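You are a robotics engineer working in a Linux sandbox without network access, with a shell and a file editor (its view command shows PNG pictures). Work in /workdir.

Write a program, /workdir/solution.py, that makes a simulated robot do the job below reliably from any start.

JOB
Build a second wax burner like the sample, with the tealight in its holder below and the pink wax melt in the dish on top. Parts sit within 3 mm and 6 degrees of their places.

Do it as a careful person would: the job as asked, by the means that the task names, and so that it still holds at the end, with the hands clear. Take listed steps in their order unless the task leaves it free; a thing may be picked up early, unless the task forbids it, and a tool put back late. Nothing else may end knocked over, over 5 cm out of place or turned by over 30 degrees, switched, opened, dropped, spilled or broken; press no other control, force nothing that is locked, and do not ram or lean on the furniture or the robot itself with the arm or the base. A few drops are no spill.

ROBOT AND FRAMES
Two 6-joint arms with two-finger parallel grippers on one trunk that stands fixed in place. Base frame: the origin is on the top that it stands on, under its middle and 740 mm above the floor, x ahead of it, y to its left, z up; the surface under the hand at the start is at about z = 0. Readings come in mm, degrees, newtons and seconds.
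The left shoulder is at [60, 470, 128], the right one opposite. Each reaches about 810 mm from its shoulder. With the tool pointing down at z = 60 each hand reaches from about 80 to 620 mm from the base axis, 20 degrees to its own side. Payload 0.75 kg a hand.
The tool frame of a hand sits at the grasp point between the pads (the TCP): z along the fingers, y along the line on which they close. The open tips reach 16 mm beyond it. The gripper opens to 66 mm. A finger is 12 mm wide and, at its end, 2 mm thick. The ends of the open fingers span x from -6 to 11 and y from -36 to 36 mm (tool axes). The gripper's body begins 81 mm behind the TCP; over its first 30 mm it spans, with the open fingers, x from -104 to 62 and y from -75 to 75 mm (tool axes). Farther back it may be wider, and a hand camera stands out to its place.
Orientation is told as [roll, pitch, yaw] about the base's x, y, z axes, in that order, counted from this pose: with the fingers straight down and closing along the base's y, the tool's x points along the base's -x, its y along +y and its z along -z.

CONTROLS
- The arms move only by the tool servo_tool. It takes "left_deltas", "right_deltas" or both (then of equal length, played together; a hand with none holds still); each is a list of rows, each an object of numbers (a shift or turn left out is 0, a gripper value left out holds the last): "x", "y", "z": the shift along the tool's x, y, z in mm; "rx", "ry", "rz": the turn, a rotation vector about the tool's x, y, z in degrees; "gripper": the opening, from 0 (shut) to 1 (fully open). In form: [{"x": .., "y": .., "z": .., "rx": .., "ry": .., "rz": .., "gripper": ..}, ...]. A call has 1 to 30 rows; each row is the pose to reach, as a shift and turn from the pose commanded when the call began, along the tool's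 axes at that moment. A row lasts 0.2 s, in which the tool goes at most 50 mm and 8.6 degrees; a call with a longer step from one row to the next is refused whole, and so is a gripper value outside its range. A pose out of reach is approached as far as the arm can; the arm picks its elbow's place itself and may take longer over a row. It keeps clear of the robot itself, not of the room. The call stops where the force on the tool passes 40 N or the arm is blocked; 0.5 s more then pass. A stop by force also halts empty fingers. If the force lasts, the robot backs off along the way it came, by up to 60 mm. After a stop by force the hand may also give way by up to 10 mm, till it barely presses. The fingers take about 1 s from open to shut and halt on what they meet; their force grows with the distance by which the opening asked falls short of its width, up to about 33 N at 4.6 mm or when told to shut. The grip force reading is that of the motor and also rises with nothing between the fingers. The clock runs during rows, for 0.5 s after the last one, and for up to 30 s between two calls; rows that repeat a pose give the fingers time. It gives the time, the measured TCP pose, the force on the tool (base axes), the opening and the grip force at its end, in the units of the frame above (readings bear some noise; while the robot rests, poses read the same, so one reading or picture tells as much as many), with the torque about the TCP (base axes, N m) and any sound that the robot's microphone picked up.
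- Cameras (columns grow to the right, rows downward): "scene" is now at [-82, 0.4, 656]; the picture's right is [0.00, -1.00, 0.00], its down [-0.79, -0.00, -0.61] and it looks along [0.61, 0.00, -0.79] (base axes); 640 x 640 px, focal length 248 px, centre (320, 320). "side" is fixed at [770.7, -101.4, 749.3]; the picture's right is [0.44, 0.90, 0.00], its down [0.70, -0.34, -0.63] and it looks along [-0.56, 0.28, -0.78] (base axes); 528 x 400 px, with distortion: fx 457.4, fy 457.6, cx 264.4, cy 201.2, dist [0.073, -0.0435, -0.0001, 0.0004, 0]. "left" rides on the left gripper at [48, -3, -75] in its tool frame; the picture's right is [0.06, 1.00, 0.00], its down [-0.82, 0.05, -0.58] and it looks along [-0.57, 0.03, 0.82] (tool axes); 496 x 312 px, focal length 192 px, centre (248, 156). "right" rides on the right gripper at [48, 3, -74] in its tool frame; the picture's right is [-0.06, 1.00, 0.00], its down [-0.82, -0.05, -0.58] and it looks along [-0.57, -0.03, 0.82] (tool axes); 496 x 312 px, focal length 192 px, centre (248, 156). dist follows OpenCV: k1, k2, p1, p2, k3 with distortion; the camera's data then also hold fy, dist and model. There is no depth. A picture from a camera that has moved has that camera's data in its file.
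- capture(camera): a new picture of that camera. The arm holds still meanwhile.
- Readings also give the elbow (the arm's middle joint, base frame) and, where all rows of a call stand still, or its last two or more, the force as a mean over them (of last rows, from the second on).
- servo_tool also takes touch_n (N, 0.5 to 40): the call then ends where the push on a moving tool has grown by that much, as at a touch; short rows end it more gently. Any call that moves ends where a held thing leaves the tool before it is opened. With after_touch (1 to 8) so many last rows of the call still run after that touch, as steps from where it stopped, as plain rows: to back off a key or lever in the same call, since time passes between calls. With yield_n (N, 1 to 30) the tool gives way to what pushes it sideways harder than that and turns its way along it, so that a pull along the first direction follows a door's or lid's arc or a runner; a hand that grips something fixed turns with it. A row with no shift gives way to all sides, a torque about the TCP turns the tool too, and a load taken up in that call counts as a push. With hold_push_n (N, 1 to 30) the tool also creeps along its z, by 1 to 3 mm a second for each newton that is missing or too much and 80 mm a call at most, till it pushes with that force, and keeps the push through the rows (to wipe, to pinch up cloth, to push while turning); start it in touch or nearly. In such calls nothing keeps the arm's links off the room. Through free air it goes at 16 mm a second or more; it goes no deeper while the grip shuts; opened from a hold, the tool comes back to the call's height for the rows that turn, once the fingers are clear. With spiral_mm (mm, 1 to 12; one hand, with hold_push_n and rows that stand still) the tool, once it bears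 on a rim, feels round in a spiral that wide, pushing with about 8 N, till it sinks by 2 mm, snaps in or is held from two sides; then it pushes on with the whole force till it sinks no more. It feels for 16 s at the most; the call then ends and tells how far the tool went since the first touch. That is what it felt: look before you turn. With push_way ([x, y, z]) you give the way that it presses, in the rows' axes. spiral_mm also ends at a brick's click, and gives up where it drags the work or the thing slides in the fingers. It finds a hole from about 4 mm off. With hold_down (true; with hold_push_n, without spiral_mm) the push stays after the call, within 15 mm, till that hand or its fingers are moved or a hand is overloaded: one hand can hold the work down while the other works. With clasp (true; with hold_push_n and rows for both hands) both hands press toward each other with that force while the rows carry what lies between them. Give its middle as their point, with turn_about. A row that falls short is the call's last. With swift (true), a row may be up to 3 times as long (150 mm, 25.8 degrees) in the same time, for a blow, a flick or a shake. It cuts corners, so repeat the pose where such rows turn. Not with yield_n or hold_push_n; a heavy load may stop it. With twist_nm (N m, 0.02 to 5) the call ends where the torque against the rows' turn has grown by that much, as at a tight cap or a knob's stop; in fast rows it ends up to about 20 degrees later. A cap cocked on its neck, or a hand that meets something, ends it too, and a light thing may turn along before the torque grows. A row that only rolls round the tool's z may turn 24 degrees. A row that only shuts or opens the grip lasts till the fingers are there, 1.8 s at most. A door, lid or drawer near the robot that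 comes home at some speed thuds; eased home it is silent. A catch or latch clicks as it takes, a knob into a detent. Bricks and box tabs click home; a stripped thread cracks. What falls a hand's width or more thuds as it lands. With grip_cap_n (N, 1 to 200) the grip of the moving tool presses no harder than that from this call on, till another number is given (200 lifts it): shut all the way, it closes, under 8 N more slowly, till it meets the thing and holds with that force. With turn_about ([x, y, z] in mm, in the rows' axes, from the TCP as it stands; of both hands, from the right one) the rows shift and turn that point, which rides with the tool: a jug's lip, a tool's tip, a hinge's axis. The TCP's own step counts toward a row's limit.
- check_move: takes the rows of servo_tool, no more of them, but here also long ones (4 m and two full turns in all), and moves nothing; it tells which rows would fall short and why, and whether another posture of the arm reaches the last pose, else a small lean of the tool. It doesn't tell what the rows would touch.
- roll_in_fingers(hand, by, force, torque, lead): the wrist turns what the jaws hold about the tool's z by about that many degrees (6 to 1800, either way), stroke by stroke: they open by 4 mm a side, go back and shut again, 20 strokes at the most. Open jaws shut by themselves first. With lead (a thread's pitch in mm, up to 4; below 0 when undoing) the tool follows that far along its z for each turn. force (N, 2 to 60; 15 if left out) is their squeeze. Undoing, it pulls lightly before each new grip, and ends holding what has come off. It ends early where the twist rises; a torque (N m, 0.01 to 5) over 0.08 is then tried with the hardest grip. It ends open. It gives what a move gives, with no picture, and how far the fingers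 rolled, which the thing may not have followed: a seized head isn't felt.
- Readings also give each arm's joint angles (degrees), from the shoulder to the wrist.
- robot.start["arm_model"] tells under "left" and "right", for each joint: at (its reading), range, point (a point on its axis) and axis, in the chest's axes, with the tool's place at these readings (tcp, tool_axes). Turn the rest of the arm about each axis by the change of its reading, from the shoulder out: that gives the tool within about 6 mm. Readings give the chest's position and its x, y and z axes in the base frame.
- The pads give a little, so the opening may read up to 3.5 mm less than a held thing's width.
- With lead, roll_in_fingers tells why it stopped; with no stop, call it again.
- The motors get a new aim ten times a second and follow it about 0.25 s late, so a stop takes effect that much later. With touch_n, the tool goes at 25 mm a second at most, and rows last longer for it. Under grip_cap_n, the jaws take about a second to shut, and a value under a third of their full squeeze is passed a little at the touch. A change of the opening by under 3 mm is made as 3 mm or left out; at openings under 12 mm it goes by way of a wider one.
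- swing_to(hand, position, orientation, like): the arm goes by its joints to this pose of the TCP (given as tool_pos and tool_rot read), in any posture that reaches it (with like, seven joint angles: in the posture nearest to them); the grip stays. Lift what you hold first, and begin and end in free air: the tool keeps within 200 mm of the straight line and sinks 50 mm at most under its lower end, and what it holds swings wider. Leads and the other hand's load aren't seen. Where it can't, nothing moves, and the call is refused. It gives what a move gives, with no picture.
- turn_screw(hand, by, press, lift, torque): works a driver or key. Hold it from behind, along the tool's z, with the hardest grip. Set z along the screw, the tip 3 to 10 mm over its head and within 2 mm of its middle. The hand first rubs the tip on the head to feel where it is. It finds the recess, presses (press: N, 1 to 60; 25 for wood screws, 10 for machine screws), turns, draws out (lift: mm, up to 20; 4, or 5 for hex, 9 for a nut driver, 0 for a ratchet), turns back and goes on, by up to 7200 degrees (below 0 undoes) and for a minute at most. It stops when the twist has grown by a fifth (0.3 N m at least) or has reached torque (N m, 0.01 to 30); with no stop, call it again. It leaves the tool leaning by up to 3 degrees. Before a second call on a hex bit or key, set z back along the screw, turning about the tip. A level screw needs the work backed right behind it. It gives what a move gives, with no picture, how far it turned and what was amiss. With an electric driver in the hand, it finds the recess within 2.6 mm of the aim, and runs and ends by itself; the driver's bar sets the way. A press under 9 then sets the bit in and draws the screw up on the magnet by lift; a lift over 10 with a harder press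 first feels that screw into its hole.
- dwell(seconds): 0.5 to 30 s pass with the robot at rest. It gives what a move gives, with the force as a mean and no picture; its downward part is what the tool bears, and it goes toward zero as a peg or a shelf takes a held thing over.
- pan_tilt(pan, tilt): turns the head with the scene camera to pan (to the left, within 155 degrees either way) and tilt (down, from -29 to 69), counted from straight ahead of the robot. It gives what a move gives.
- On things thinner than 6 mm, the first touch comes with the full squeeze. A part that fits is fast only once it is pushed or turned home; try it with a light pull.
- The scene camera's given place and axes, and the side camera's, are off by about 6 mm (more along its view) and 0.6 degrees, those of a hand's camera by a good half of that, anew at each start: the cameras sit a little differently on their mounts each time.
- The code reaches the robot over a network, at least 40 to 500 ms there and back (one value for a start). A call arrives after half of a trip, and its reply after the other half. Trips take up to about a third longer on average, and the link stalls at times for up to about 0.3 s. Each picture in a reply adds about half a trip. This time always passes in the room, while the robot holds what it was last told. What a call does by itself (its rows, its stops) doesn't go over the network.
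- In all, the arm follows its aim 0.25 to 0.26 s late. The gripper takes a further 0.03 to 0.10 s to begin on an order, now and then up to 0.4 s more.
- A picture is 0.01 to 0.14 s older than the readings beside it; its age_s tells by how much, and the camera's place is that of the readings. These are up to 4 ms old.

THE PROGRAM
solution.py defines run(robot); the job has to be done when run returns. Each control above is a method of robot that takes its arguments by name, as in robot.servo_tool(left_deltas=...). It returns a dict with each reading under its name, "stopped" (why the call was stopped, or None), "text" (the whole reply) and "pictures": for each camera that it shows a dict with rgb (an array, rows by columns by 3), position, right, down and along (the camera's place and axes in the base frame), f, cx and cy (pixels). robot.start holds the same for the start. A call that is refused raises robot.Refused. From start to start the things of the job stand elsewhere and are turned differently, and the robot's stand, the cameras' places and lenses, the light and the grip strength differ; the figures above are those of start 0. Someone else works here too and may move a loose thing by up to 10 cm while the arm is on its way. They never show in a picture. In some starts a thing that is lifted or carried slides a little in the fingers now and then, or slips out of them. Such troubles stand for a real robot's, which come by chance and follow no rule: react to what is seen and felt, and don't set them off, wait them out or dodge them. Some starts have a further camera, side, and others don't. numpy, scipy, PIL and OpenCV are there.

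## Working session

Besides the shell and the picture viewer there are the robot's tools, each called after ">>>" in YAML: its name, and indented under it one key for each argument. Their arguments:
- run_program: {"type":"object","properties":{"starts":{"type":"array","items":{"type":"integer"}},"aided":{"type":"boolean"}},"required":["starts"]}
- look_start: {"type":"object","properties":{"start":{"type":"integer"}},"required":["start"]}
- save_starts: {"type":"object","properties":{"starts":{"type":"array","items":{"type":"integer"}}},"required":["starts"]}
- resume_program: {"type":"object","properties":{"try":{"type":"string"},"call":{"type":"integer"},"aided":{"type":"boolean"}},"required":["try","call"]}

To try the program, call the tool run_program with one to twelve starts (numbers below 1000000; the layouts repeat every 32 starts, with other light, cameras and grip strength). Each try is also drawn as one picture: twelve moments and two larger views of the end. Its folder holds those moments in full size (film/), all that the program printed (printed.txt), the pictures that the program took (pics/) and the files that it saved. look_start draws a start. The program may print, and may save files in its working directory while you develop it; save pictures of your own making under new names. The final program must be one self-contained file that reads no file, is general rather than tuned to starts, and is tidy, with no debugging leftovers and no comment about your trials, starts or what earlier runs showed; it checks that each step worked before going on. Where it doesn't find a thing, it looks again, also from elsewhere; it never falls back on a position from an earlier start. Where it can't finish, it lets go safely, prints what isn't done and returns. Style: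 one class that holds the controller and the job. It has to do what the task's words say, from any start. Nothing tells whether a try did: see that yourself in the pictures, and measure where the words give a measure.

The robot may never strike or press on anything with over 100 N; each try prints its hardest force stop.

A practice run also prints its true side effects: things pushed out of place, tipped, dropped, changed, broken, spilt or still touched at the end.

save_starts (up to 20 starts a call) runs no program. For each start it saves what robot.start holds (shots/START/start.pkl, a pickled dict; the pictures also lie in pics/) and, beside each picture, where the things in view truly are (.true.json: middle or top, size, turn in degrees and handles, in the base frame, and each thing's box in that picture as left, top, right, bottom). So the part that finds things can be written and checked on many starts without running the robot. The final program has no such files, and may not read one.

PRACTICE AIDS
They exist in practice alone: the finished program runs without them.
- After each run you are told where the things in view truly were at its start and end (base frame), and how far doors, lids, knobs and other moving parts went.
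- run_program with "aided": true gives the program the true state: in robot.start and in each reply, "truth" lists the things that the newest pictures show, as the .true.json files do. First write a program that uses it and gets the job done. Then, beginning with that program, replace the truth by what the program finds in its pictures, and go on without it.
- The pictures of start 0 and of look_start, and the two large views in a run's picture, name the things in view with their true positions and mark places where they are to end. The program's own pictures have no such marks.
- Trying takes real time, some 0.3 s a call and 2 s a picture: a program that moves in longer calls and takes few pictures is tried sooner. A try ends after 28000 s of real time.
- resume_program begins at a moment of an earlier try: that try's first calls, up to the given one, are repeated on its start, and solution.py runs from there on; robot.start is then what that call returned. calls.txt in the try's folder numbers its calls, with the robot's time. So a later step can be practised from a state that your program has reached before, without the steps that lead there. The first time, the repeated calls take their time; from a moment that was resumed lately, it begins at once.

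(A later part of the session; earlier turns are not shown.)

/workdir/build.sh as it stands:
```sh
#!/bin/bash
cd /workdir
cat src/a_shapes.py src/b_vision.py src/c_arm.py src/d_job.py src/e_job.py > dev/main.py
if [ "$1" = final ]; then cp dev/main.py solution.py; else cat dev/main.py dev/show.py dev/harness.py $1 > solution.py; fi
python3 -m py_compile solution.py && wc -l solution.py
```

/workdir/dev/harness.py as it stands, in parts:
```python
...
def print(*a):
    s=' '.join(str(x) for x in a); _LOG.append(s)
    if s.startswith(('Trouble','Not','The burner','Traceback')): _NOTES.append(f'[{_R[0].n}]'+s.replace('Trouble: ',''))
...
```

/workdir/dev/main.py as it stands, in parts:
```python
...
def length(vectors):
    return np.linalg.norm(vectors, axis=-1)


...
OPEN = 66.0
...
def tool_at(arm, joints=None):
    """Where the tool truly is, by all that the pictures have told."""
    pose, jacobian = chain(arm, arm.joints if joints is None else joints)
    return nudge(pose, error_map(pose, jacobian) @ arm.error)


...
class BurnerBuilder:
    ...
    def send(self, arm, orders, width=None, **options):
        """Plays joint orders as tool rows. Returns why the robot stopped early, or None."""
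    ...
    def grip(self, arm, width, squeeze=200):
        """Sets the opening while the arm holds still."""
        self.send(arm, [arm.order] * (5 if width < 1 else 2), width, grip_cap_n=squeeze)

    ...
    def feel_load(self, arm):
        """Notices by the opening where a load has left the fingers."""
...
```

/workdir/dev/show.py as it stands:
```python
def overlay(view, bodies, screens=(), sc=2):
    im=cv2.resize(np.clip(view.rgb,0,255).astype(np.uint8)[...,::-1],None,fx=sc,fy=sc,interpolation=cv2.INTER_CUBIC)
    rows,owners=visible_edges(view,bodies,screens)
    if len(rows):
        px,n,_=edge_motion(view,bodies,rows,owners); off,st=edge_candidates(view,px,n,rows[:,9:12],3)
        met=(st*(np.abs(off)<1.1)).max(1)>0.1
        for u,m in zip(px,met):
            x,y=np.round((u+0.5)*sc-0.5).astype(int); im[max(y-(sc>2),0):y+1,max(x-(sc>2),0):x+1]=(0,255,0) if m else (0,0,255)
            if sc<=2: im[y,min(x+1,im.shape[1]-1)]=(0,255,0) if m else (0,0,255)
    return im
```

```bash
cd /workdir; for f in runs/01[5678]_*/log.txt; do grep -B3 -A9 "slipped out" $f | grep -v "^        \|grip " | cut -c1-150 | grep -v "look " | sed "s|^|${f:5:11} |"; done | head -90
```

```text
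016_start20   [141] line<withdraw n=4 miss [ 0.2  0.6 -2.   0.5 -0.2 -0.1] F [-2.  -0.2 -1.1] w 0.0
016_start20   [142] pass_over<travel n=13 miss [ 50.2 -37.8  51.6   0.2  -0.3  30.8] F [-1.   0.1 -1.2] w 66.1
016_start20 Trouble: the leg 3 slipped out of the fingers
016_start20 == leg 3 find 142 230.5
016_start20   [143] pass_over<travel n=3 miss [ 0.4 -1.2  0.4 -0.4  0.1  0. ] F [ 0.2  0.9 -0.4] w 66.1
016_start20   search leg 3 True [111.7 -34.9  14. ] ax(-0.0,-0.0) yaw -0.0 1.00/96 TRUE [111.3 -34.1  65. ] tilt 0
016_start20   plan leg 3 left cost 3 q [ 21.4  10.1 104.3   2.6  63.6   5.4] lean 0 spot None 0.0s
016_start20 == leg 3 pick 144 232.2
016_start20   [145] pass_over<travel n=5 miss [-0.7 -0.1 -0.4 -0.   0.3 -0.2] F [ 1.8 -0.2  0.3] w 33.0
016_start24   [207] line<withdraw n=4 miss [ 0.5  0.1 -0.6  0.1 -0.3  0. ] F [-1.1  1.8 -0.7] w 0.0
016_start24   [208] pass_over<travel n=21 miss [-155.1  218.2   50.2    0.1    0.1  -29.7] F [-0.5  1.7 -0.3] w 65.6
016_start24 Trouble: the dish slipped out of the fingers
016_start24 == dish find 208 330.2
016_start24   [209] pass_over<travel n=5 miss [-1.4  0.  -1.6 -0.2  0.   0. ] F [ 0.3 -5.   1.4] w 65.6
016_start24   search dish True [-154.  240.    0.] ax(-0.0,-0.0) yaw 0.0 0.95/120 TRUE [-154.5  239.8   13. ] tilt 0
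016_start24   plan dish left cost 9 q [76.5 29.4 86.6  0.8 62.8 -0.3] lean 0 spot None 0.3s
016_start24 == dish pick 210 332.4
016_start24   [211] pass_over<travel n=7 miss [-0.9 -3.   2.8  0.   0.3  0.4] F [ 0.9 -1.5  0.3] w 65.6
017_start2/   [88] line<withdraw n=4 miss [ 0.3  0.4 -0.9  0.1 -0.1 -0.1] F [ 0.5  0.5 -0.5] w 0.0
017_start2/   [89] line<pick n=7 miss [-0.  -0.  29.3 -0.1  0.1 -0.3] F [ 1.7 -1.4  1.6] w 66.1
017_start2/ Trouble: the leg 1 slipped out of the fingers
017_start2/ == leg 1 find 89 178.1
017_start2/   [90] pass_over<travel n=3 miss [-0.   0.4 -0.6  0.  -0.  -0. ] F [ 1.   0.4 -0.5] w 66.1
017_start2/   search leg 1 True [112.   65.4  14. ] ax(0.0,0.1) yaw -0.0 0.99/95 TRUE [112.  65.  65.] tilt 0
017_start2/   plan leg 1 left cost 13 q [ 36.1  -0.1 113.8  -3.   69.3   2.2] lean 0 spot None 0.2s
017_start2/ == leg 1 pick 91 180.1
017_start2/   [92] pass_over<travel n=2 miss [-0.9 -0.2  0.1  0.1  0.2  0.2] F [0.5 0.3 0.7] w 32.9
017_start31   [183] line<withdraw n=4 miss [ 0.8  1.  -2.5  0.3 -0.3 -0. ] F [-1.   2.1 -0.5] w 0.0
017_start31   [184] line<pick n=7 miss [-0.1  0.6 21.9  0.3 -0.2  0.1] F [ 0.1 -0.9  0. ] w 65.7
017_start31 Trouble: the ring slipped out of the fingers
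017_start31 == ring find 184 283.8
017_start31   [185] pass_over<travel n=9 miss [-2.7  0.2  2.4 -0.5  0.3  0.2] F [ 2.1 -2.  -0.7] w 65.7
017_start31   search ring True [-142.9   35.6   18.3] ax(0.2,0.1) yaw 2.4 0.99/192 TRUE [-143.1   36.6   23. ] tilt 0
017_start31   plan ring left cost 6 q [54.6 41.9 63.3  3.3 75.2 24.2] lean 0 spot None 0.1s
017_start31 == ring pick 186 286.8
017_start31   [187] pass_over<travel n=9 miss [ 3.2 -1.   1.7  0.2 -0.2 -0.3] F [-3.3  3.5 -1.5] w 48.7
018_start47   [33] line<withdraw n=4 miss [-0.8 -0.1 -3.4  0.3 -0.3  0.1] F [ 0.2 -1.3 -0.2] w 0.0
018_start47   [34] pass_over<travel n=16 miss [-150.5  -79.3   49.5    3.4   -1.2  -27.4] F [ 0.7 -1.  -1. ] w 65.9
018_start47 Trouble: the holder slipped out of the fingers
018_start47 == holder find 34 69.1
018_start47   [35] pass_over<travel n=9 miss [ 0.1  0.1 -0.5 -0.2  0.1  0.4] F [ 2.4 -2.2  0.2] w 65.9
018_start47   search holder True [-204.2  -74.6    9. ] ax(0.0,0.0) yaw 0.0 0.96/134 TRUE [-203.2  -75.4   18. ] tilt 0
018_start47   plan holder left cost 28 q [53.6 52.8 45.9 -8.5 58.9  1.5] lean 22 spot None 5.7s
018_start47 == holder pick 36 72.1
018_start47   [37] pass_over<travel n=8 miss [-0.3 -0.5  2.8 -0.1  0.  -0.3] F [ 1.2 -1.8  0.6] w 65.9
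018_start54   [164] line<withdraw n=4 miss [-0.5  0.1 -2.   0.4 -0.5 -0. ] F [-2.1  2.8 -1.2] w 0.0
018_start54   [165] pass_over<travel n=32 miss [ -65.7    2.6   43.6    1.    -0.2 -108.9] F [ 0.2  0.5 -0.5] w 65.8
018_start54 Trouble: the ring slipped out of the fingers
018_start54 == ring find 165 280.3
018_start54   [166] pass_over<travel n=19 miss [ 0.8  1.5  0.1  0.1  0.4 -0.1] F [ 1.6 -0.3 -0.4] w 65.8
018_start54   search ring True [-110.   56.   20.] ax(6.1,3.4) yaw -121.1 0.98/168 TRUE [-110.    55.2   22. ] tilt 8
018_start54   plan ring left cost 17 q [59.4 33.8 76.5  4.1 60.8 29.2] lean 0 spot None 0.1s
018_start54 == ring pick 167 285.6
018_start54   [168] pass_over<travel n=8 miss [ 1.8  0.2  0.8 -0.1 -0.3 -0.2] F [-2.1  3.1 -0.6] w 48.6
018_start54 --
018_start54   [209] line<withdraw n=4 miss [-0.1  0.1 -8.6  0.4 -0.8  0. ] F [ 1.  -7.3  0.5] w 0.0
018_start54   [210] pass_over<travel n=21 miss [-298.5  110.1  -18.1    0.    -1.1  -14.8] F [-0.4  3.7 -1.8] w 66.1
018_start54 Trouble: the dish slipped out of the fingers
018_start54 == dish find 210 372.1
018_start54   [212] pass_over<park n=34 miss [-0.4  6.7  6.4 -1.8  0.9 -0. ] F [0.9 0.1 0.6] w 66.1
018_start54   [213] pass_over<travel n=18 miss [ 0.3  2.3 -0.3 -1.1  0.8  0.1] F [ 0.3 -1.4 -1. ] w 66.1
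018_start54   search dish True [-310.7  147.     0. ] ax(-0.0,0.0) yaw -0.0 1.00/120 TRUE [-310.3  146.3   13. ] tilt 0
018_start54   plan dish left cost 29 q [72.5 51.1 48.8  4.9 56.2 -1.7] lean 22 spot None 0.6s
018_start54 == dish pick 214 385.7
018_start54   [215] pass_over<park n=18 miss [-0.1  0.8 -0.8 -0.2 -1.5  0.4] F [ 0.  -0.4  0.5] w 66.1
018_start54   [217] pass_over<travel n=34 miss [ -0.7   5.  -12.4  -0.6  -1.   -0.3] F [ 0.6  0.9 -0.6] w 66.1
```

```bash
cd /workdir; cat dev/x1.py; cat > dev/x2.py <<'E'

_Dev=Dev
class Dev(_Dev):
    def __init__(s,robot):
        super().__init__(robot)
        s.rng=np.random.default_rng(int(abs(sum(robot.start['left_tool_pos']))*10))
        s.victims={'leg %d'%s.rng.integers(1,4):1, s.rng.choice(['tealight','melt','melt','holder','dish','ring']):1}
    def follow(s,arm,path,*a,**k):
        p=arm.load
        if p is not None and s.victims.get(p.name) and sys._getframe(1).f_code.co_name=='pass_over':
            s.victims[p.name]=0
            z0=tool_at(arm)[2,3]; lim=s.rng.uniform(8,45); n=1
            while n<len(path)//2 and length((tool_at(arm,path[n])-tool_at(arm))[:3,3])<lim: n+=1
            super().follow(arm,path[:n],*a,**k)
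            print(f'Trouble: INJECT {p.name} at {(tool_at(arm)@p.pose)[:3,3].round()}')
            s.grip(arm,min(OPEN,p.span+7)); s.send(arm,[arm.order]*2)
            w=arm.width; arm.width=0; s.feel_load(arm)
        return super().follow(arm,path,*a,**k)
MAXCALLS=600
E
./build.sh dev/x2.py
```

```text
def run(robot):
    d=Dev(robot); d.survey()
    rng=np.random.default_rng(int(abs(robot.start['right_tool_pos'][0]*10+robot.start['left_tool_pos'][1]*10)))
    for p in d.parts[:2]: p.steps=99
    frac=[rng.uniform(0,.3),rng.uniform(.3,.7),rng.uniform(.7,1)]; rng.shuffle(frac)
    try:
      for leg,f in zip(d.parts[2:5],frac):
        plan=d.choose(leg)
        if not plan.arm.calibrated: d.calibrate(plan.arm); plan=d.choose(leg)
        d.pick(plan,leg); arm=plan.arm
        tool=d.delivery(arm,leg,inverse(leg.pose),None,d.obstacles([d.base]))[1]
        t0=tool_at(arm); d.line(arm,nudge(t0,f*gap(t0,raised(tool,27))))
        at=(tool_at(arm)@leg.pose)[:3,3]
        arm.load=None; leg.held=False; leg.pose=None; leg.sighted=False
        d.grip(arm,26); d.robot.dwell(seconds=2)
        d.line(arm,raised(tool_at(arm),50),width=OPEN); d.look(arm)
        v=d.inspect(at*[1,1,0],200)
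        T=[(carry(d.K,t['centre']).round(),t['tilt'],t['yaw']) for t in d.robot.truth if t['name']=='brass leg'] if d.tr('base') else None
        print('Trouble: drop',round(f,2),at,[(c.tolist(),t) for c,t,y in T if t>3 or abs(c[0]-112)>2])
        for c,t,y in T:
            if t>10: d.inspect(c*[1,1,0],130)
      d.clear_view(); d.picture('scene')
    except BaseException: print(traceback.format_exc())
    open('log.txt','w').write('\n'.join(_LOG)+'\n')
    pickle.dump((d.dump,d.robot.log,d.room),open('dump.pkl','wb'))
    builtins.print((' | '.join(_NOTES))[-700:])
1804 solution.py
```

>>> run_program:
  starts: [38,49,77,86,88,34,39,43,44,51,59,62]
  aided: true

```text
start 38: the program ran to its end; ended at 237 s after 153 calls; force stops 0; side effects: none; picture: runs/019_start38/film.png
truly, at the start (base frame, mm): burner base middle [357.0, 162.0, 18.0], turned 89.0 degrees; brass leg middle [432.0, 273.0, 65.0], turned 89.0 degrees; brass leg middle [382.0, 274.0, 65.0], turned 89.0 degrees; brass leg middle [332.0, 274.0, 65.0], turned 89.0 degrees; tealight holder middle [485.0, 3.0, 18.0], turned 89.0 degrees; white tealight middle [246.0, -85.0, 12.0], turned -40.0 degrees; burner ring middle [358.0, 20.0, 23.0], turned 89.0 degrees; melt dish middle [492.0, -70.0, 22.0], turned 84.0 degrees; pink wax melt middle [407.0, -120.0, 18.0], turned 28.0 degrees; sample burner middle [358.0, 390.0, 70.0], turned 89.0 degrees; teal kit board middle [395.0, 161.0, 15.0], turned 89.0 degrees
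truly, at the end (base frame, mm): burner base middle [357.0, 162.0, 18.0], turned 89.0 degrees; brass leg middle [379.0, 197.0, 67.0], turned 59.0 degrees; brass leg middle [378.0, 125.0, 67.0], turned 74.0 degrees; brass leg middle [373.0, 226.0, 16.0], turned 62.0 degrees; tealight holder middle [358.0, 161.0, 31.0], turned 90.0 degrees; white tealight middle [358.0, 161.0, 38.0], turned -56.0 degrees; burner ring middle [358.0, 20.0, 23.0], turned 89.0 degrees; melt dish middle [492.0, -70.0, 22.0], turned 84.0 degrees; pink wax melt middle [407.0, -120.0, 18.0], turned 28.0 degrees; sample burner middle [358.0, 390.0, 70.0], turned 89.0 degrees; purple t-shirt middle [334.0, -502.0, 33.0], its own corners (two of the hem, then the upper outer ends) [[361.0, -458.0, 35.0], [370.0, -481.0, 1.0], [328.0, -542.0, 1.0], [310.0, -385.0, 11.0]], the middle of its top edge [272.0, -495.0, 2.0], 18% lying open; red tape gun middle [196.0, 729.0, 29.0], turned 100.0 degrees; teal kit board middle [395.0, 161.0, 15.0], turned 89.0 degrees
[96]INJECT leg 1 at [114.  69.  49.] | [100]the leg 1 slipped out of the fingers | [153]Not done: leg 1, ring, dish, melt calls 153 time 236.6 cpu 23

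start 49: the program ran to its end; ended at 270 s after 154 calls; force stops 0; side effects: none; picture: runs/019_start49/film.png
truly, at the start (base frame, mm): burner base middle [375.0, 152.0, 18.0], turned 86.0 degrees; brass leg middle [455.0, 259.0, 65.0], turned 86.0 degrees; brass leg middle [405.0, 262.0, 65.0], turned 86.0 degrees; brass leg middle [355.0, 265.0, 65.0], turned 86.0 degrees; tealight holder middle [471.0, 87.0, 18.0], turned 86.0 degrees; white tealight middle [470.0, 5.0, 21.0], turned 86.0 degrees; burner ring middle [369.0, 10.0, 23.0], turned 86.0 degrees; melt dish middle [348.0, -152.0, 21.0], turned 53.0 degrees; pink wax melt middle [492.0, -70.0, 18.0], turned 150.0 degrees; teal kit board middle [413.0, 149.0, 15.0], turned 86.0 degrees; sample burner middle [387.0, 379.0, 70.0], turned 86.0 degrees
truly, at the end (base frame, mm): burner base middle [375.0, 151.0, 18.0], turned 86.0 degrees; brass leg middle [399.0, 186.0, 67.0], turned 100.0 degrees; brass leg middle [435.0, 196.0, 16.0], turned -159.0 degrees; brass leg middle [333.0, 154.0, 67.0], turned 71.0 degrees; tealight holder middle [375.0, 151.0, 31.0], turned 86.0 degrees; white tealight middle [374.0, 151.0, 38.0], turned 73.0 degrees; burner ring middle [369.0, 10.0, 23.0], turned 86.0 degrees; melt dish middle [348.0, -153.0, 21.0], turned 52.0 degrees; pink wax melt middle [492.0, -70.0, 18.0], turned 150.0 degrees; purple t-shirt middle [334.0, -502.0, 33.0], its own corners (two of the hem, then the upper outer ends) [[361.0, -458.0, 35.0], [370.0, -481.0, 1.0], [328.0, -542.0, 1.0], [310.0, -385.0, 11.0]], the middle of its top edge [272.0, -495.0, 2.0], 18% lying open; sample burner middle [387.0, 379.0, 70.0], turned 86.0 degrees; red tape gun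 middle [196.0, 729.0, 29.0], turned 100.0 degrees; teal kit board middle [413.0, 149.0, 15.0], turned 86.0 degrees
[57]INJECT tealight at [-139.  -64.   51.] | [61]the tealight slipped out of the fingers | [121]INJECT leg 2 at [99. 16. 68.] | [125]the leg 2 slipped out of the fingers | [154]Not done: leg 2, ring, dish, melt calls 154 time 270.0 cpu 27

start 77: the program ran to its end; ended at 496 s after 303 calls; force stops 0; side effects: none; picture: runs/019_start77/film.png
truly, at the start (base frame, mm): burner base middle [379.0, 155.0, 18.0], turned 91.0 degrees; brass leg middle [449.0, 268.0, 65.0], turned 91.0 degrees; brass leg middle [399.0, 267.0, 65.0], turned 91.0 degrees; brass leg middle [349.0, 266.0, 65.0], turned 91.0 degrees; tealight holder middle [254.0, 316.0, 9.0], turned -44.0 degrees; white tealight middle [489.0, 38.0, 21.0], turned -75.0 degrees; burner ring middle [385.0, 13.0, 23.0], turned 91.0 degrees; melt dish middle [490.0, -140.0, 22.0], turned -144.0 degrees; pink wax melt middle [525.0, -50.0, 18.0], turned 86.0 degrees; sample burner middle [372.0, 383.0, 70.0], turned 91.0 degrees; teal kit board middle [417.0, 156.0, 15.0], turned 91.0 degrees
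truly, at the end (base frame, mm): burner base middle [379.0, 155.0, 18.0], turned 91.0 degrees; brass leg middle [399.0, 191.0, 67.0], turned 60.0 degrees; brass leg middle [400.0, 119.0, 67.0], turned 76.0 degrees; brass leg middle [337.0, 154.0, 67.0], turned 77.0 degrees; tealight holder middle [379.0, 155.0, 31.0], turned 30.0 degrees; white tealight middle [379.0, 154.0, 38.0], turned -91.0 degrees; burner ring middle [379.0, 155.0, 112.0], turned 91.0 degrees; melt dish middle [378.0, 155.0, 118.0], turned -63.0 degrees; pink wax melt middle [378.0, 156.0, 118.0], turned -179.0 degrees; sample burner middle [372.0, 383.0, 70.0], turned 91.0 degrees; purple t-shirt middle [334.0, -502.0, 33.0], its own corners (two of the hem, then the upper outer ends) [[361.0, -458.0, 35.0], [370.0, -481.0, 1.0], [328.0, -542.0, 1.0], [310.0, -385.0, 11.0]], the middle of its top edge [272.0, -495.0, 2.0], 18% lying open; red tape gun middle [196.0, 729.0, 29.0], turned 100.0 degrees; teal kit board middle [417.0, 156.0, 15.0], turned 91.0 degrees
[115]INJECT leg 3 at [113. -33.  47.] | [119]the leg 3 slipped out of the fingers | [152]INJECT ring at [-144.   33.   59.] | [156]the ring slipped out of the fingers | [230]the dish slipped out of the fingers | [303]The burner is built. calls 303 time 496.3 cpu 46

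start 86: the program ran to its end; ended at 557 s after 316 calls; force stops 0; side effects: none; picture: runs/019_start86/film.png
truly, at the start (base frame, mm): burner base middle [363.0, 155.0, 18.0], turned 88.0 degrees; brass leg middle [440.0, 265.0, 65.0], turned 88.0 degrees; brass leg middle [390.0, 266.0, 65.0], turned 88.0 degrees; brass leg middle [340.0, 268.0, 65.0], turned 88.0 degrees; tealight holder middle [510.0, -126.0, 14.0], turned -8.0 degrees; white tealight middle [467.0, 59.0, 21.0], turned 8.0 degrees; burner ring middle [361.0, 13.0, 23.0], turned 88.0 degrees; melt dish middle [245.0, -146.0, 13.0], turned -138.0 degrees; pink wax melt middle [372.0, -120.0, 18.0], turned -112.0 degrees; sample burner middle [369.0, 383.0, 70.0], turned 88.0 degrees; teal kit board middle [401.0, 154.0, 15.0], turned 88.0 degrees
truly, at the end (base frame, mm): burner base middle [363.0, 155.0, 18.0], turned 87.0 degrees; brass leg middle [385.0, 191.0, 67.0], turned 57.0 degrees; brass leg middle [382.0, 118.0, 67.0], turned 72.0 degrees; brass leg middle [321.0, 157.0, 67.0], turned 0.0 degrees; tealight holder middle [363.0, 155.0, 31.0], turned 26.0 degrees; white tealight middle [363.0, 155.0, 38.0], turned -13.0 degrees; burner ring middle [362.0, 155.0, 112.0], turned 87.0 degrees; melt dish middle [363.0, 155.0, 118.0], turned -63.0 degrees; pink wax melt middle [363.0, 155.0, 118.0], turned -33.0 degrees; sample burner middle [369.0, 383.0, 70.0], turned 88.0 degrees; purple t-shirt middle [334.0, -502.0, 33.0], its own corners (two of the hem, then the upper outer ends) [[361.0, -458.0, 35.0], [370.0, -481.0, 1.0], [328.0, -542.0, 1.0], [310.0, -385.0, 11.0]], the middle of its top edge [272.0, -495.0, 2.0], 18% lying open; red tape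 gun middle [196.0, 729.0, 29.0], turned 100.0 degrees; teal kit board middle [401.0, 154.0, 15.0], turned 88.0 degrees
[24]INJECT holder at [-276. -117.   59.] | [28]the holder slipped out of the fingers | [79]the tealight lies otherwise than was thought | [85]the tealight is not where it was | [90]the tealight is not where it was | [132]INJECT leg 1 at [96. 69. 67.] | [136]the leg 1 slipped out of the fingers | [316]The burner is built. calls 316 time 556.8 cpu 60

start 88: the program ran to its end; ended at 227 s after 144 calls; force stops 0; side effects: none; picture: runs/019_start88/film.png
truly, at the start (base frame, mm): burner base middle [378.0, 163.0, 18.0], turned 88.0 degrees; brass leg middle [455.0, 272.0, 65.0], turned 88.0 degrees; brass leg middle [405.0, 274.0, 65.0], turned 88.0 degrees; brass leg middle [355.0, 276.0, 65.0], turned 88.0 degrees; tealight holder middle [253.0, 274.0, 9.0], turned -35.0 degrees; white tealight middle [499.0, -42.0, 21.0], turned 30.0 degrees; burner ring middle [376.0, 21.0, 23.0], turned 88.0 degrees; melt dish middle [492.0, -150.0, 20.0], turned -109.0 degrees; pink wax melt middle [388.0, -85.0, 18.0], turned 167.0 degrees; sample burner middle [384.0, 391.0, 70.0], turned 88.0 degrees; teal kit board middle [416.0, 162.0, 15.0], turned 88.0 degrees
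truly, at the end (base frame, mm): burner base middle [378.0, 163.0, 18.0], turned 88.0 degrees; brass leg middle [401.0, 198.0, 67.0], turned 102.0 degrees; brass leg middle [433.0, 227.0, 23.0], turned 14.0 degrees; brass leg middle [337.0, 165.0, 67.0], turned 73.0 degrees; tealight holder middle [379.0, 163.0, 31.0], turned 53.0 degrees; white tealight middle [379.0, 164.0, 38.0], turned 60.0 degrees; burner ring middle [376.0, 21.0, 23.0], turned 88.0 degrees; melt dish middle [492.0, -150.0, 20.0], turned -109.0 degrees; pink wax melt middle [389.0, -84.0, 18.0], turned 167.0 degrees; sample burner middle [384.0, 391.0, 70.0], turned 88.0 degrees; purple t-shirt middle [334.0, -502.0, 33.0], its own corners (two of the hem, then the upper outer ends) [[361.0, -458.0, 35.0], [370.0, -481.0, 1.0], [328.0, -542.0, 1.0], [310.0, -385.0, 11.0]], the middle of its top edge [272.0, -495.0, 2.0], 18% lying open; teal kit board middle [416.0, 162.0, 15.0], turned 88.0 degrees; red tape gun middle [196.0, 729.0, 29.0], turned 100.0 degrees
[16]the holder lies otherwise than was thought | [113]INJECT leg 2 at [113.  19.  60.] | [117]the leg 2 slipped out of the fingers | [122]the leg 2 lies otherwise than was thought | [144]Not done: leg 2, ring, dish, melt calls 144 time 226.8 cpu 26

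start 34: the program ran to its end; ended at 312 s after 162 calls; force stops 0; side effects: none; picture: runs/019_start34/film.png
truly, at the start (base frame, mm): burner base middle [347.0, 170.0, 18.0], turned 90.0 degrees; brass leg middle [420.0, 282.0, 65.0], turned 90.0 degrees; brass leg middle [370.0, 282.0, 65.0], turned 90.0 degrees; brass leg middle [320.0, 282.0, 65.0], turned 90.0 degrees; tealight holder middle [447.0, 112.0, 18.0], turned 90.0 degrees; white tealight middle [509.0, -66.0, 16.0], turned 90.0 degrees; burner ring middle [350.0, 28.0, 23.0], turned 90.0 degrees; melt dish middle [312.0, -139.0, 20.0], turned -135.0 degrees; pink wax melt middle [427.0, -139.0, 15.0], turned -87.0 degrees; sample burner middle [345.0, 398.0, 70.0], turned 90.0 degrees; teal kit board middle [385.0, 170.0, 15.0], turned 90.0 degrees
truly, at the end (base frame, mm): burner base middle [350.0, 169.0, 18.0], turned 89.0 degrees; brass leg middle [371.0, 204.0, 67.0], turned 58.0 degrees; brass leg middle [370.0, 132.0, 67.0], turned 74.0 degrees; brass leg middle [359.0, 233.0, 15.0], turned -114.0 degrees; tealight holder middle [350.0, 168.0, 31.0], turned 88.0 degrees; white tealight middle [350.0, 168.0, 38.0], turned 76.0 degrees; burner ring middle [350.0, 28.0, 23.0], turned 90.0 degrees; melt dish middle [312.0, -140.0, 20.0], turned -135.0 degrees; pink wax melt middle [427.0, -139.0, 15.0], turned -87.0 degrees; sample burner middle [345.0, 398.0, 70.0], turned 90.0 degrees; purple t-shirt middle [335.0, -502.0, 33.0], its own corners (two of the hem, then the upper outer ends) [[361.0, -458.0, 35.0], [370.0, -481.0, 1.0], [328.0, -542.0, 1.0], [310.0, -385.0, 11.0]], the middle of its top edge [272.0, -495.0, 2.0], 18% lying open; red tape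 gun middle [196.0, 729.0, 29.0], turned 100.0 degrees; teal kit board middle [385.0, 170.0, 15.0], turned 90.0 degrees
[46]the tealight is not where it was | [103]INJECT leg 1 at [115.  69.  63.] | [107]the leg 1 slipped out of the fingers | [162]Not done: leg 1, ring, dish, melt calls 162 time 311.6 cpu 31

start 39: the program ran to its end; ended at 553 s after 271 calls; force stops 0; side effects: none; picture: runs/019_start39/film.png
truly, at the start (base frame, mm): burner base middle [206.0, 50.0, 18.0], turned -90.0 degrees; brass leg middle [133.0, -62.0, 65.0], turned -90.0 degrees; brass leg middle [183.0, -62.0, 65.0], turned -90.0 degrees; brass leg middle [233.0, -62.0, 65.0], turned -90.0 degrees; tealight holder middle [106.0, 108.0, 18.0], turned -90.0 degrees; white tealight middle [102.0, 190.0, 21.0], turned -90.0 degrees; burner ring middle [203.0, 192.0, 23.0], turned -90.0 degrees; melt dish middle [256.0, 347.0, 22.0], turned -16.0 degrees; pink wax melt middle [35.0, 204.0, 9.0], turned 159.0 degrees; red tape gun middle [354.0, -529.0, 29.0], turned -80.0 degrees; brown shipping carton left top flap middle [220.0, -660.0, 9.0], turned to 0.0 degrees (shut 90.0, open 0.0); brown shipping carton front top flap middle [224.0, -695.0, 2.0], turned to 0.0 degrees (shut 90.0, open 0.0); sample burner middle [208.0, -178.0, 70.0], turned -90.0 degrees; brown shipping carton left wall middle [130.0, -660.0, 9.0], turned to 2.0 degrees (shut 90.0, open 0.0); purple t-shirt middle [215.0, 702.0, 33.0], its own corners (two of the hem, then the upper outer ends) [[189.0, 658.0, 35.0], [180.0, 681.0, 1.0], [222.0, 742.0, 1.0], [240.0, 585.0, 11.0]], the middle of its top edge [278.0, 695.0, 2.0], 18% lying open; carton leaflet middle [619.0, -780.0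, 133.0], turned -90.0 degrees
truly, at the end (base frame, mm): burner base middle [206.0, 51.0, 18.0], turned -90.0 degrees; brass leg middle [185.0, 14.0, 67.0], turned -105.0 degrees; brass leg middle [185.0, 87.0, 67.0], turned -75.0 degrees; brass leg middle [248.0, 51.0, 67.0], turned -77.0 degrees; tealight holder middle [106.0, 108.0, 18.0], turned -90.0 degrees; white tealight middle [102.0, 190.0, 21.0], turned -90.0 degrees; burner ring middle [203.0, 192.0, 23.0], turned -90.0 degrees; melt dish middle [256.0, 347.0, 22.0], turned -16.0 degrees; pink wax melt middle [35.0, 204.0, 9.0], turned 159.0 degrees; red tape gun middle [354.0, -529.0, 29.0], turned -80.0 degrees; brown shipping carton left top flap middle [220.0, -660.0, 9.0], turned to 0.0 degrees (shut 90.0, open 0.0); purple t-shirt middle [215.0, 702.0, 33.0], its own corners (two of the hem, then the upper outer ends) [[189.0, 658.0, 35.0], [180.0, 681.0, 1.0], [222.0, 742.0, 1.0], [240.0, 585.0, 11.0]], the middle of its top edge [278.0, 695.0, 2.0], 18% lying open; brown shipping carton front top flap middle [224.0, -695.0, 2.0], turned to 0.0 degrees (shut 90.0, open 0.0); sample burner middle [208.0, -178.0, 70.0], turned -90.0 degrees; brown shipping carton left wall middle [130.0, -660.0, 9.0], turned to 2.0 degrees (shut 90.0, open 0.0); brown shipping carton left bottom flap middle [40.0, -660.0, 9.0], turned to 0.0 degrees (shut 90.0, open 0.0)
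truly, parts that move: brown shipping carton left top flap turns from 90 (shut) to 0 (open) degrees: 0 at the start, 0 to 0 on the way, 0 at the end; brown shipping carton front top flap turns from 90 (shut) to 0 (open) degrees: 0 at the start, 0 to 0 on the way, 0 at the end; brown shipping carton left wall turns from 90 (shut) to 0 (open) degrees: 2 at the start, 2 to 2 on the way, 2 at the end; brown shipping carton left bottom flap turns from 90 (shut) to 0 (open) degrees: 0 at the start, 0 to 0 on the way, 0 at the end
[29]the fingers missed the holder | [48]the fingers missed the holder | [53]the holder lies otherwise than was thought | [60]the holder lies otherwise than was thought | [71]the fingers missed the holder | [76]the holder lies otherwise than was thought | [87]the fingers missed the holder | [96]the fingers missed the holder | [106]the fingers missed the holder | [117]the fingers missed the holder | [128]the fingers missed the holder | [142]the fingers missed the holder | [156]the fingers missed the holder | [167]the fingers missed the holder | [181]INJECT leg 1 at [98. 67. 63.] | [185]the leg 1 slipped out of the fingers | [271]Not done: holder, tealight, ring, dish, melt calls 271 time 553.0 cpu 45

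start 43: the program ran to its end; ended at 490 s after 314 calls; force stops 0; side effects: none; picture: runs/019_start43/film.png
truly, at the start (base frame, mm): burner base middle [391.0, 237.0, 18.0], turned 89.0 degrees; brass leg middle [467.0, 347.0, 65.0], turned 89.0 degrees; brass leg middle [417.0, 349.0, 65.0], turned 89.0 degrees; brass leg middle [367.0, 350.0, 65.0], turned 89.0 degrees; tealight holder middle [517.0, 386.0, 18.0], turned -20.0 degrees; white tealight middle [502.0, -116.0, 12.0], turned 57.0 degrees; burner ring middle [391.0, 95.0, 23.0], turned 89.0 degrees; melt dish middle [420.0, -61.0, 22.0], turned 29.0 degrees; pink wax melt middle [253.0, -101.0, 9.0], turned 79.0 degrees; purple t-shirt middle [335.0, -502.0, 33.0], its own corners (two of the hem, then the upper outer ends) [[361.0, -458.0, 35.0], [370.0, -481.0, 1.0], [328.0, -542.0, 1.0], [310.0, -385.0, 11.0]], the middle of its top edge [272.0, -495.0, 2.0], 18% lying open; sample burner middle [394.0, 465.0, 70.0], turned 89.0 degrees; teal kit board middle [429.0, 236.0, 15.0], turned 89.0 degrees
truly, at the end (base frame, mm): burner base middle [391.0, 237.0, 18.0], turned 89.0 degrees; brass leg middle [413.0, 273.0, 67.0], turned 103.0 degrees; brass leg middle [411.0, 200.0, 67.0], turned 73.0 degrees; brass leg middle [350.0, 238.0, 67.0], turned 57.0 degrees; tealight holder middle [391.0, 237.0, 31.0], turned -49.0 degrees; white tealight middle [390.0, 237.0, 38.0], turned 132.0 degrees; burner ring middle [392.0, 237.0, 112.0], turned 88.0 degrees; melt dish middle [392.0, 236.0, 118.0], turned 133.0 degrees; pink wax melt middle [391.0, 237.0, 118.0], turned 118.0 degrees; sample burner middle [394.0, 465.0, 70.0], turned 89.0 degrees; purple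 t-shirt middle [335.0, -502.0, 33.0], its own corners (two of the hem, then the upper outer ends) [[361.0, -458.0, 35.0], [370.0, -481.0, 1.0], [328.0, -542.0, 1.0], [310.0, -385.0, 11.0]], the middle of its top edge [272.0, -495.0, 2.0], 18% lying open; teal kit board middle [429.0, 236.0, 15.0], turned 89.0 degrees; red tape gun middle [196.0, 729.0, 29.0], turned 100.0 degrees
[115]INJECT leg 1 at [112.  66.  51.] | [119]the leg 1 slipped out of the fingers | [231]INJECT dish at [-300.   -3.   62.] | [235]the dish slipped out of the fingers | [314]The burner is built. calls 314 time 490.2 cpu 39

start 44: the program ran to its end; ended at 413 s after 279 calls; force stops 0; side effects: none; picture: runs/019_start44/film.png
truly, at the start (base frame, mm): burner base middle [378.0, 189.0, 18.0], turned 89.0 degrees; brass leg middle [453.0, 300.0, 65.0], turned 89.0 degrees; brass leg middle [403.0, 301.0, 65.0], turned 89.0 degrees; brass leg middle [353.0, 301.0, 65.0], turned 89.0 degrees; tealight holder middle [477.0, 129.0, 18.0], turned 89.0 degrees; white tealight middle [446.0, -126.0, 17.0], turned 147.0 degrees; burner ring middle [379.0, 47.0, 23.0], turned 89.0 degrees; melt dish middle [493.0, -31.0, 22.0], turned -158.0 degrees; pink wax melt middle [248.0, 3.0, 9.0], turned 6.0 degrees; purple t-shirt middle [335.0, -502.0, 33.0], its own corners (two of the hem, then the upper outer ends) [[361.0, -458.0, 35.0], [370.0, -481.0, 1.0], [328.0, -542.0, 1.0], [310.0, -385.0, 11.0]], the middle of its top edge [272.0, -495.0, 2.0], 18% lying open; sample burner middle [380.0, 417.0, 70.0], turned 89.0 degrees; teal kit board middle [416.0, 188.0, 15.0], turned 89.0 degrees
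truly, at the end (base frame, mm): burner base middle [378.0, 189.0, 18.0], turned 89.0 degrees; brass leg middle [400.0, 225.0, 67.0], turned 43.0 degrees; brass leg middle [398.0, 152.0, 67.0], turned 77.0 degrees; brass leg middle [337.0, 190.0, 67.0], turned 75.0 degrees; tealight holder middle [378.0, 189.0, 31.0], turned 74.0 degrees; white tealight middle [378.0, 189.0, 38.0], turned -98.0 degrees; burner ring middle [378.0, 189.0, 112.0], turned 89.0 degrees; melt dish middle [378.0, 188.0, 118.0], turned -113.0 degrees; pink wax melt middle [376.0, 189.0, 118.0], turned 30.0 degrees; sample burner middle [380.0, 417.0, 70.0], turned 89.0 degrees; purple t-shirt middle [335.0, -502.0, 33.0], its own corners (two of the hem, then the upper outer ends) [[361.0, -458.0, 35.0], [370.0, -481.0, 1.0], [328.0, -542.0, 1.0], [310.0, -385.0, 11.0]], the middle of its top edge [272.0, -495.0, 2.0], 18% lying open; teal kit board middle [416.0, 188.0, 15.0], turned 89.0 degrees; red tape gun middle [196.0, 729.0, 29.0], turned 100.0 degrees
[130]INJECT leg 2 at [113.  17.  63.] | [134]the leg 2 slipped out of the fingers | [241]INJECT melt at [-190.  164.   49.] | [245]the melt slipped out of the fingers | [250]the melt lies otherwise than was thought | [279]The burner is built. calls 279 time 413.4 cpu 36

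start 51: the program ran to its end; ended at 392 s after 261 calls; force stops 0; side effects: none; picture: runs/019_start51/film.png
truly, at the start (base frame, mm): burner base middle [214.0, 110.0, 18.0], turned -91.0 degrees; brass leg middle [140.0, -2.0, 65.0], turned -91.0 degrees; brass leg middle [190.0, -2.0, 65.0], turned -91.0 degrees; brass leg middle [240.0, -3.0, 65.0], turned -91.0 degrees; tealight holder middle [36.0, -95.0, 9.0], turned -112.0 degrees; white tealight middle [79.0, 284.0, 21.0], turned -119.0 degrees; burner ring middle [212.0, 252.0, 23.0], turned -91.0 degrees; melt dish middle [259.0, 378.0, 22.0], turned -109.0 degrees; pink wax melt middle [184.0, 379.0, 18.0], turned 56.0 degrees; red tape gun middle [354.0, -479.0, 29.0], turned -80.0 degrees; brown shipping carton left top flap middle [220.0, -610.0, 9.0], turned to 0.0 degrees (shut 90.0, open 0.0); brown shipping carton front top flap middle [224.0, -645.0, 2.0], turned to 0.0 degrees (shut 90.0, open 0.0); brown shipping carton left wall middle [130.0, -610.0, 9.0], turned to 2.0 degrees (shut 90.0, open 0.0); carton leaflet middle [619.0, -730.0, 133.0], turned -90.0 degrees; sample burner middle [214.0, -118.0, 70.0], turned -91.0 degrees; purple t-shirt middle [215.0, 752.0, 33.0], its own corners (two of the hem, then the upper outer ends) [[189.0, 708.0, 35.0], [180.0, 731.0, 1.0], [222.0, 792.0, 1.0], [240.0, 635.0, 11.0]], the middle of its top edge [278.0, 745.0, 2.0], 18% lying open
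truly, at the end (base frame, mm): burner base middle [214.0, 109.0, 18.0], turned -91.0 degrees; brass leg middle [192.0, 73.0, 67.0], turned -72.0 degrees; brass leg middle [194.0, 146.0, 67.0], turned -105.0 degrees; brass leg middle [256.0, 108.0, 67.0], turned -60.0 degrees; tealight holder middle [214.0, 110.0, 31.0], turned 143.0 degrees; white tealight middle [214.0, 110.0, 38.0], turned -92.0 degrees; burner ring middle [214.0, 109.0, 112.0], turned -91.0 degrees; melt dish middle [214.0, 109.0, 118.0], turned -149.0 degrees; pink wax melt middle [214.0, 110.0, 118.0], turned 29.0 degrees; red tape gun middle [354.0, -479.0, 29.0], turned -80.0 degrees; brown shipping carton left top flap middle [220.0, -610.0, 9.0], turned to 0.0 degrees (shut 90.0, open 0.0); brown shipping carton front top flap middle [224.0, -645.0, 2.0], turned to 0.0 degrees (shut 90.0, open 0.0); brown shipping carton left wall middle [130.0, -610.0, 9.0], turned to 2.0 degrees (shut 90.0, open 0.0); purple t-shirt middle [215.0, 752.0, 33.0], its own corners (two of the hem, then the upper outer ends) [[189.0, 708.0, 35.0], [180.0, 731.0, 1.0], [222.0, 792.0, 1.0], [240.0, 635.0, 11.0]], the middle of its top edge [278.0, 745.0, 2.0], 18% lying open; sample burner middle [214.0, -118.0, 70.0], turned -91.0 degrees; carton leaflet middle [619.0, -730.0, 133.0], turned -90.0 degrees
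truly, parts that move: brown shipping carton left top flap turns from 90 (shut) to 0 (open) degrees: 0 at the start, 0 to 0 on the way, 0 at the end; brown shipping carton front top flap turns from 90 (shut) to 0 (open) degrees: 0 at the start, 0 to 0 on the way, 0 at the end; brown shipping carton left wall turns from 90 (shut) to 0 (open) degrees: 2 at the start, 2 to 2 on the way, 2 at the end
[144]INJECT leg 3 at [105. -34.  40.] | [148]the leg 3 slipped out of the fingers | [206]INJECT dish at [-268.   83.   65.] | [210]the dish slipped out of the fingers | [261]The burner is built. calls 261 time 391.8 cpu 32

start 59: the program ran to its end; ended at 453 s after 261 calls; force stops 0; side effects: none; picture: runs/019_start59/film.png
truly, at the start (base frame, mm): burner base middle [210.0, 9.0, 18.0], turned -92.0 degrees; brass leg middle [134.0, -101.0, 65.0], turned -92.0 degrees; brass leg middle [184.0, -103.0, 65.0], turned -92.0 degrees; brass leg middle [234.0, -104.0, 65.0], turned -92.0 degrees; tealight holder middle [112.0, 70.0, 18.0], turned -92.0 degrees; white tealight middle [92.0, -116.0, 21.0], turned 79.0 degrees; burner ring middle [211.0, 151.0, 23.0], turned -92.0 degrees; melt dish middle [227.0, 287.0, 22.0], turned 81.0 degrees; pink wax melt middle [91.0, 166.0, 18.0], turned 110.0 degrees; sample burner middle [206.0, -219.0, 70.0], turned -92.0 degrees; teal kit board middle [172.0, 10.0, 15.0], turned -92.0 degrees
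truly, at the end (base frame, mm): burner base middle [211.0, 9.0, 18.0], turned -91.0 degrees; brass leg middle [190.0, -27.0, 67.0], turned -106.0 degrees; brass leg middle [191.0, 46.0, 67.0], turned -106.0 degrees; brass leg middle [254.0, 9.0, 67.0], turned -76.0 degrees; tealight holder middle [212.0, 9.0, 31.0], turned -120.0 degrees; white tealight middle [212.0, 9.0, 38.0], turned 108.0 degrees; burner ring middle [211.0, 9.0, 112.0], turned -91.0 degrees; melt dish middle [212.0, 9.0, 118.0], turned 67.0 degrees; pink wax melt middle [211.0, 10.0, 118.0], turned 119.0 degrees; red tape gun middle [354.0, -529.0, 29.0], turned -80.0 degrees; brown shipping carton left top flap middle [220.0, -660.0, 9.0], turned to 0.0 degrees (shut 90.0, open 0.0); sample burner middle [206.0, -219.0, 70.0], turned -92.0 degrees; purple t-shirt middle [215.0, 702.0, 33.0], its own corners (two of the hem, then the upper outer ends) [[189.0, 658.0, 35.0], [180.0, 681.0, 1.0], [222.0, 742.0, 1.0], [239.0, 585.0, 11.0]], the middle of its top edge [278.0, 696.0, 2.0], 18% lying open; brown shipping carton front top flap middle [224.0, -695.0, 2.0], turned to 0.0 degrees (shut 90.0, open 0.0)
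truly, parts that move: brown shipping carton left top flap turns from 90 (shut) to 0 (open) degrees: 0 at the start, 0 to 0 on the way, 0 at the end; brown shipping carton front top flap turns from 90 (shut) to 0 (open) degrees: 0 at the start, 0 to 0 on the way, 0 at the end; brown shipping carton left wall turns from 90 (shut) to 0 (open) degrees: 2 at the start, 2 to 2 on the way, 2 at the end
[100]INJECT leg 2 at [113.  14.  60.] | [104]the leg 2 slipped out of the fingers | [164]INJECT ring at [-141.   36.   65.] | [168]the ring slipped out of the fingers | [232]the melt slipped out of the fingers | [238]the melt lies otherwise than was thought | [261]The burner is built. calls 261 time 452.6 cpu 51

start 62: the program ran to its end; ended at 651 s after 293 calls; force stops 0; side effects: none; picture: runs/019_start62/film.png
truly, at the start (base frame, mm): burner base middle [203.0, 30.0, 18.0], turned -90.0 degrees; brass leg middle [130.0, -82.0, 65.0], turned -90.0 degrees; brass leg middle [180.0, -82.0, 65.0], turned -90.0 degrees; brass leg middle [230.0, -82.0, 65.0], turned -90.0 degrees; tealight holder middle [103.0, 88.0, 18.0], turned -90.0 degrees; white tealight middle [29.0, 247.0, 12.0], turned -29.0 degrees; burner ring middle [200.0, 172.0, 23.0], turned -90.0 degrees; melt dish middle [303.0, 289.0, 13.0], turned 12.0 degrees; pink wax melt middle [107.0, 223.0, 18.0], turned -113.0 degrees; red tape gun middle [354.0, -529.0, 29.0], turned -80.0 degrees; brown shipping carton left top flap middle [220.0, -660.0, 9.0], turned to 0.0 degrees (shut 90.0, open 0.0); brown shipping carton front top flap middle [224.0, -695.0, 2.0], turned to 0.0 degrees (shut 90.0, open 0.0); sample burner middle [205.0, -198.0, 70.0], turned -90.0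 degrees; brown shipping carton left wall middle [130.0, -660.0, 9.0], turned to 2.0 degrees (shut 90.0, open 0.0); carton leaflet middle [619.0, -780.0, 133.0], turned -90.0 degrees; tealight box middle [350.0, -870.0, 18.0], turned -87.0 degrees
truly, at the end (base frame, mm): burner base middle [203.0, 30.0, 18.0], turned -89.0 degrees; brass leg middle [183.0, -6.0, 67.0], turned 33.0 degrees; brass leg middle [182.0, 66.0, 67.0], turned -74.0 degrees; brass leg middle [245.0, 30.0, 67.0], turned -45.0 degrees; tealight holder middle [103.0, 88.0, 18.0], turned -90.0 degrees; white tealight middle [29.0, 247.0, 12.0], turned -29.0 degrees; burner ring middle [200.0, 172.0, 23.0], turned -90.0 degrees; melt dish middle [303.0, 289.0, 13.0], turned 12.0 degrees; pink wax melt middle [107.0, 223.0, 18.0], turned -113.0 degrees; red tape gun middle [354.0, -529.0, 29.0], turned -80.0 degrees; brown shipping carton left top flap middle [220.0, -660.0, 9.0], turned to 0.0 degrees (shut 90.0, open 0.0); purple t-shirt middle [215.0, 702.0, 33.0], its own corners (two of the hem, then the upper outer ends) [[189.0, 658.0, 35.0], [180.0, 681.0, 1.0], [222.0, 742.0, 1.0], [240.0, 585.0, 11.0]], the middle of its top edge [278.0, 695.0, 2.0], 18% lying open; sample burner middle [205.0, -198.0, 70.0], turned -90.0 degrees; brown shipping carton front top flap middle [224.0, -695.0, 2.0], turned to 0.0 degrees (shut 90.0, open 0.0); brown shipping carton left wall middle [130.0, -660.0, 9.0], turned to 2.0 degrees (shut 90.0, open 0.0); brown shipping carton left bottom flap middle [40.0, -660.0, 9.0], turned to 0.0 degrees (shut 90.0, open 0.0)
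truly, parts that move: brown shipping carton left top flap turns from 90 (shut) to 0 (open) degrees: 0 at the start, 0 to 0 on the way, 0 at the end; brown shipping carton front top flap turns from 90 (shut) to 0 (open) degrees: 0 at the start, 0 to 0 on the way, 0 at the end; brown shipping carton left wall turns from 90 (shut) to 0 (open) degrees: 2 at the start, 2 to 2 on the way, 2 at the end; brown shipping carton left bottom flap turns from 90 (shut) to 0 (open) degrees: 0 at the start, 0 to 0 on the way, 0 at the end
r | [49]the fingers missed the holder | [57]the holder lies otherwise than was thought | [70]the fingers missed the holder | [75]the holder lies otherwise than was thought | [85]the fingers missed the holder | [96]the fingers missed the holder | [107]the fingers missed the holder | [112]the holder lies otherwise than was thought | [124]the fingers missed the holder | [138]the fingers missed the holder | [153]the fingers missed the holder | [167]the fingers missed the holder | [177]the fingers missed the holder | [247]INJECT leg 3 at [109. -32.  44.] | [251]the leg 3 slipped out of the fingers | [259]the leg 3 lies otherwise than was thought | [293]Not done: holder, tealight, ring, dish, melt calls 293 time 650.4 cpu 60
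```

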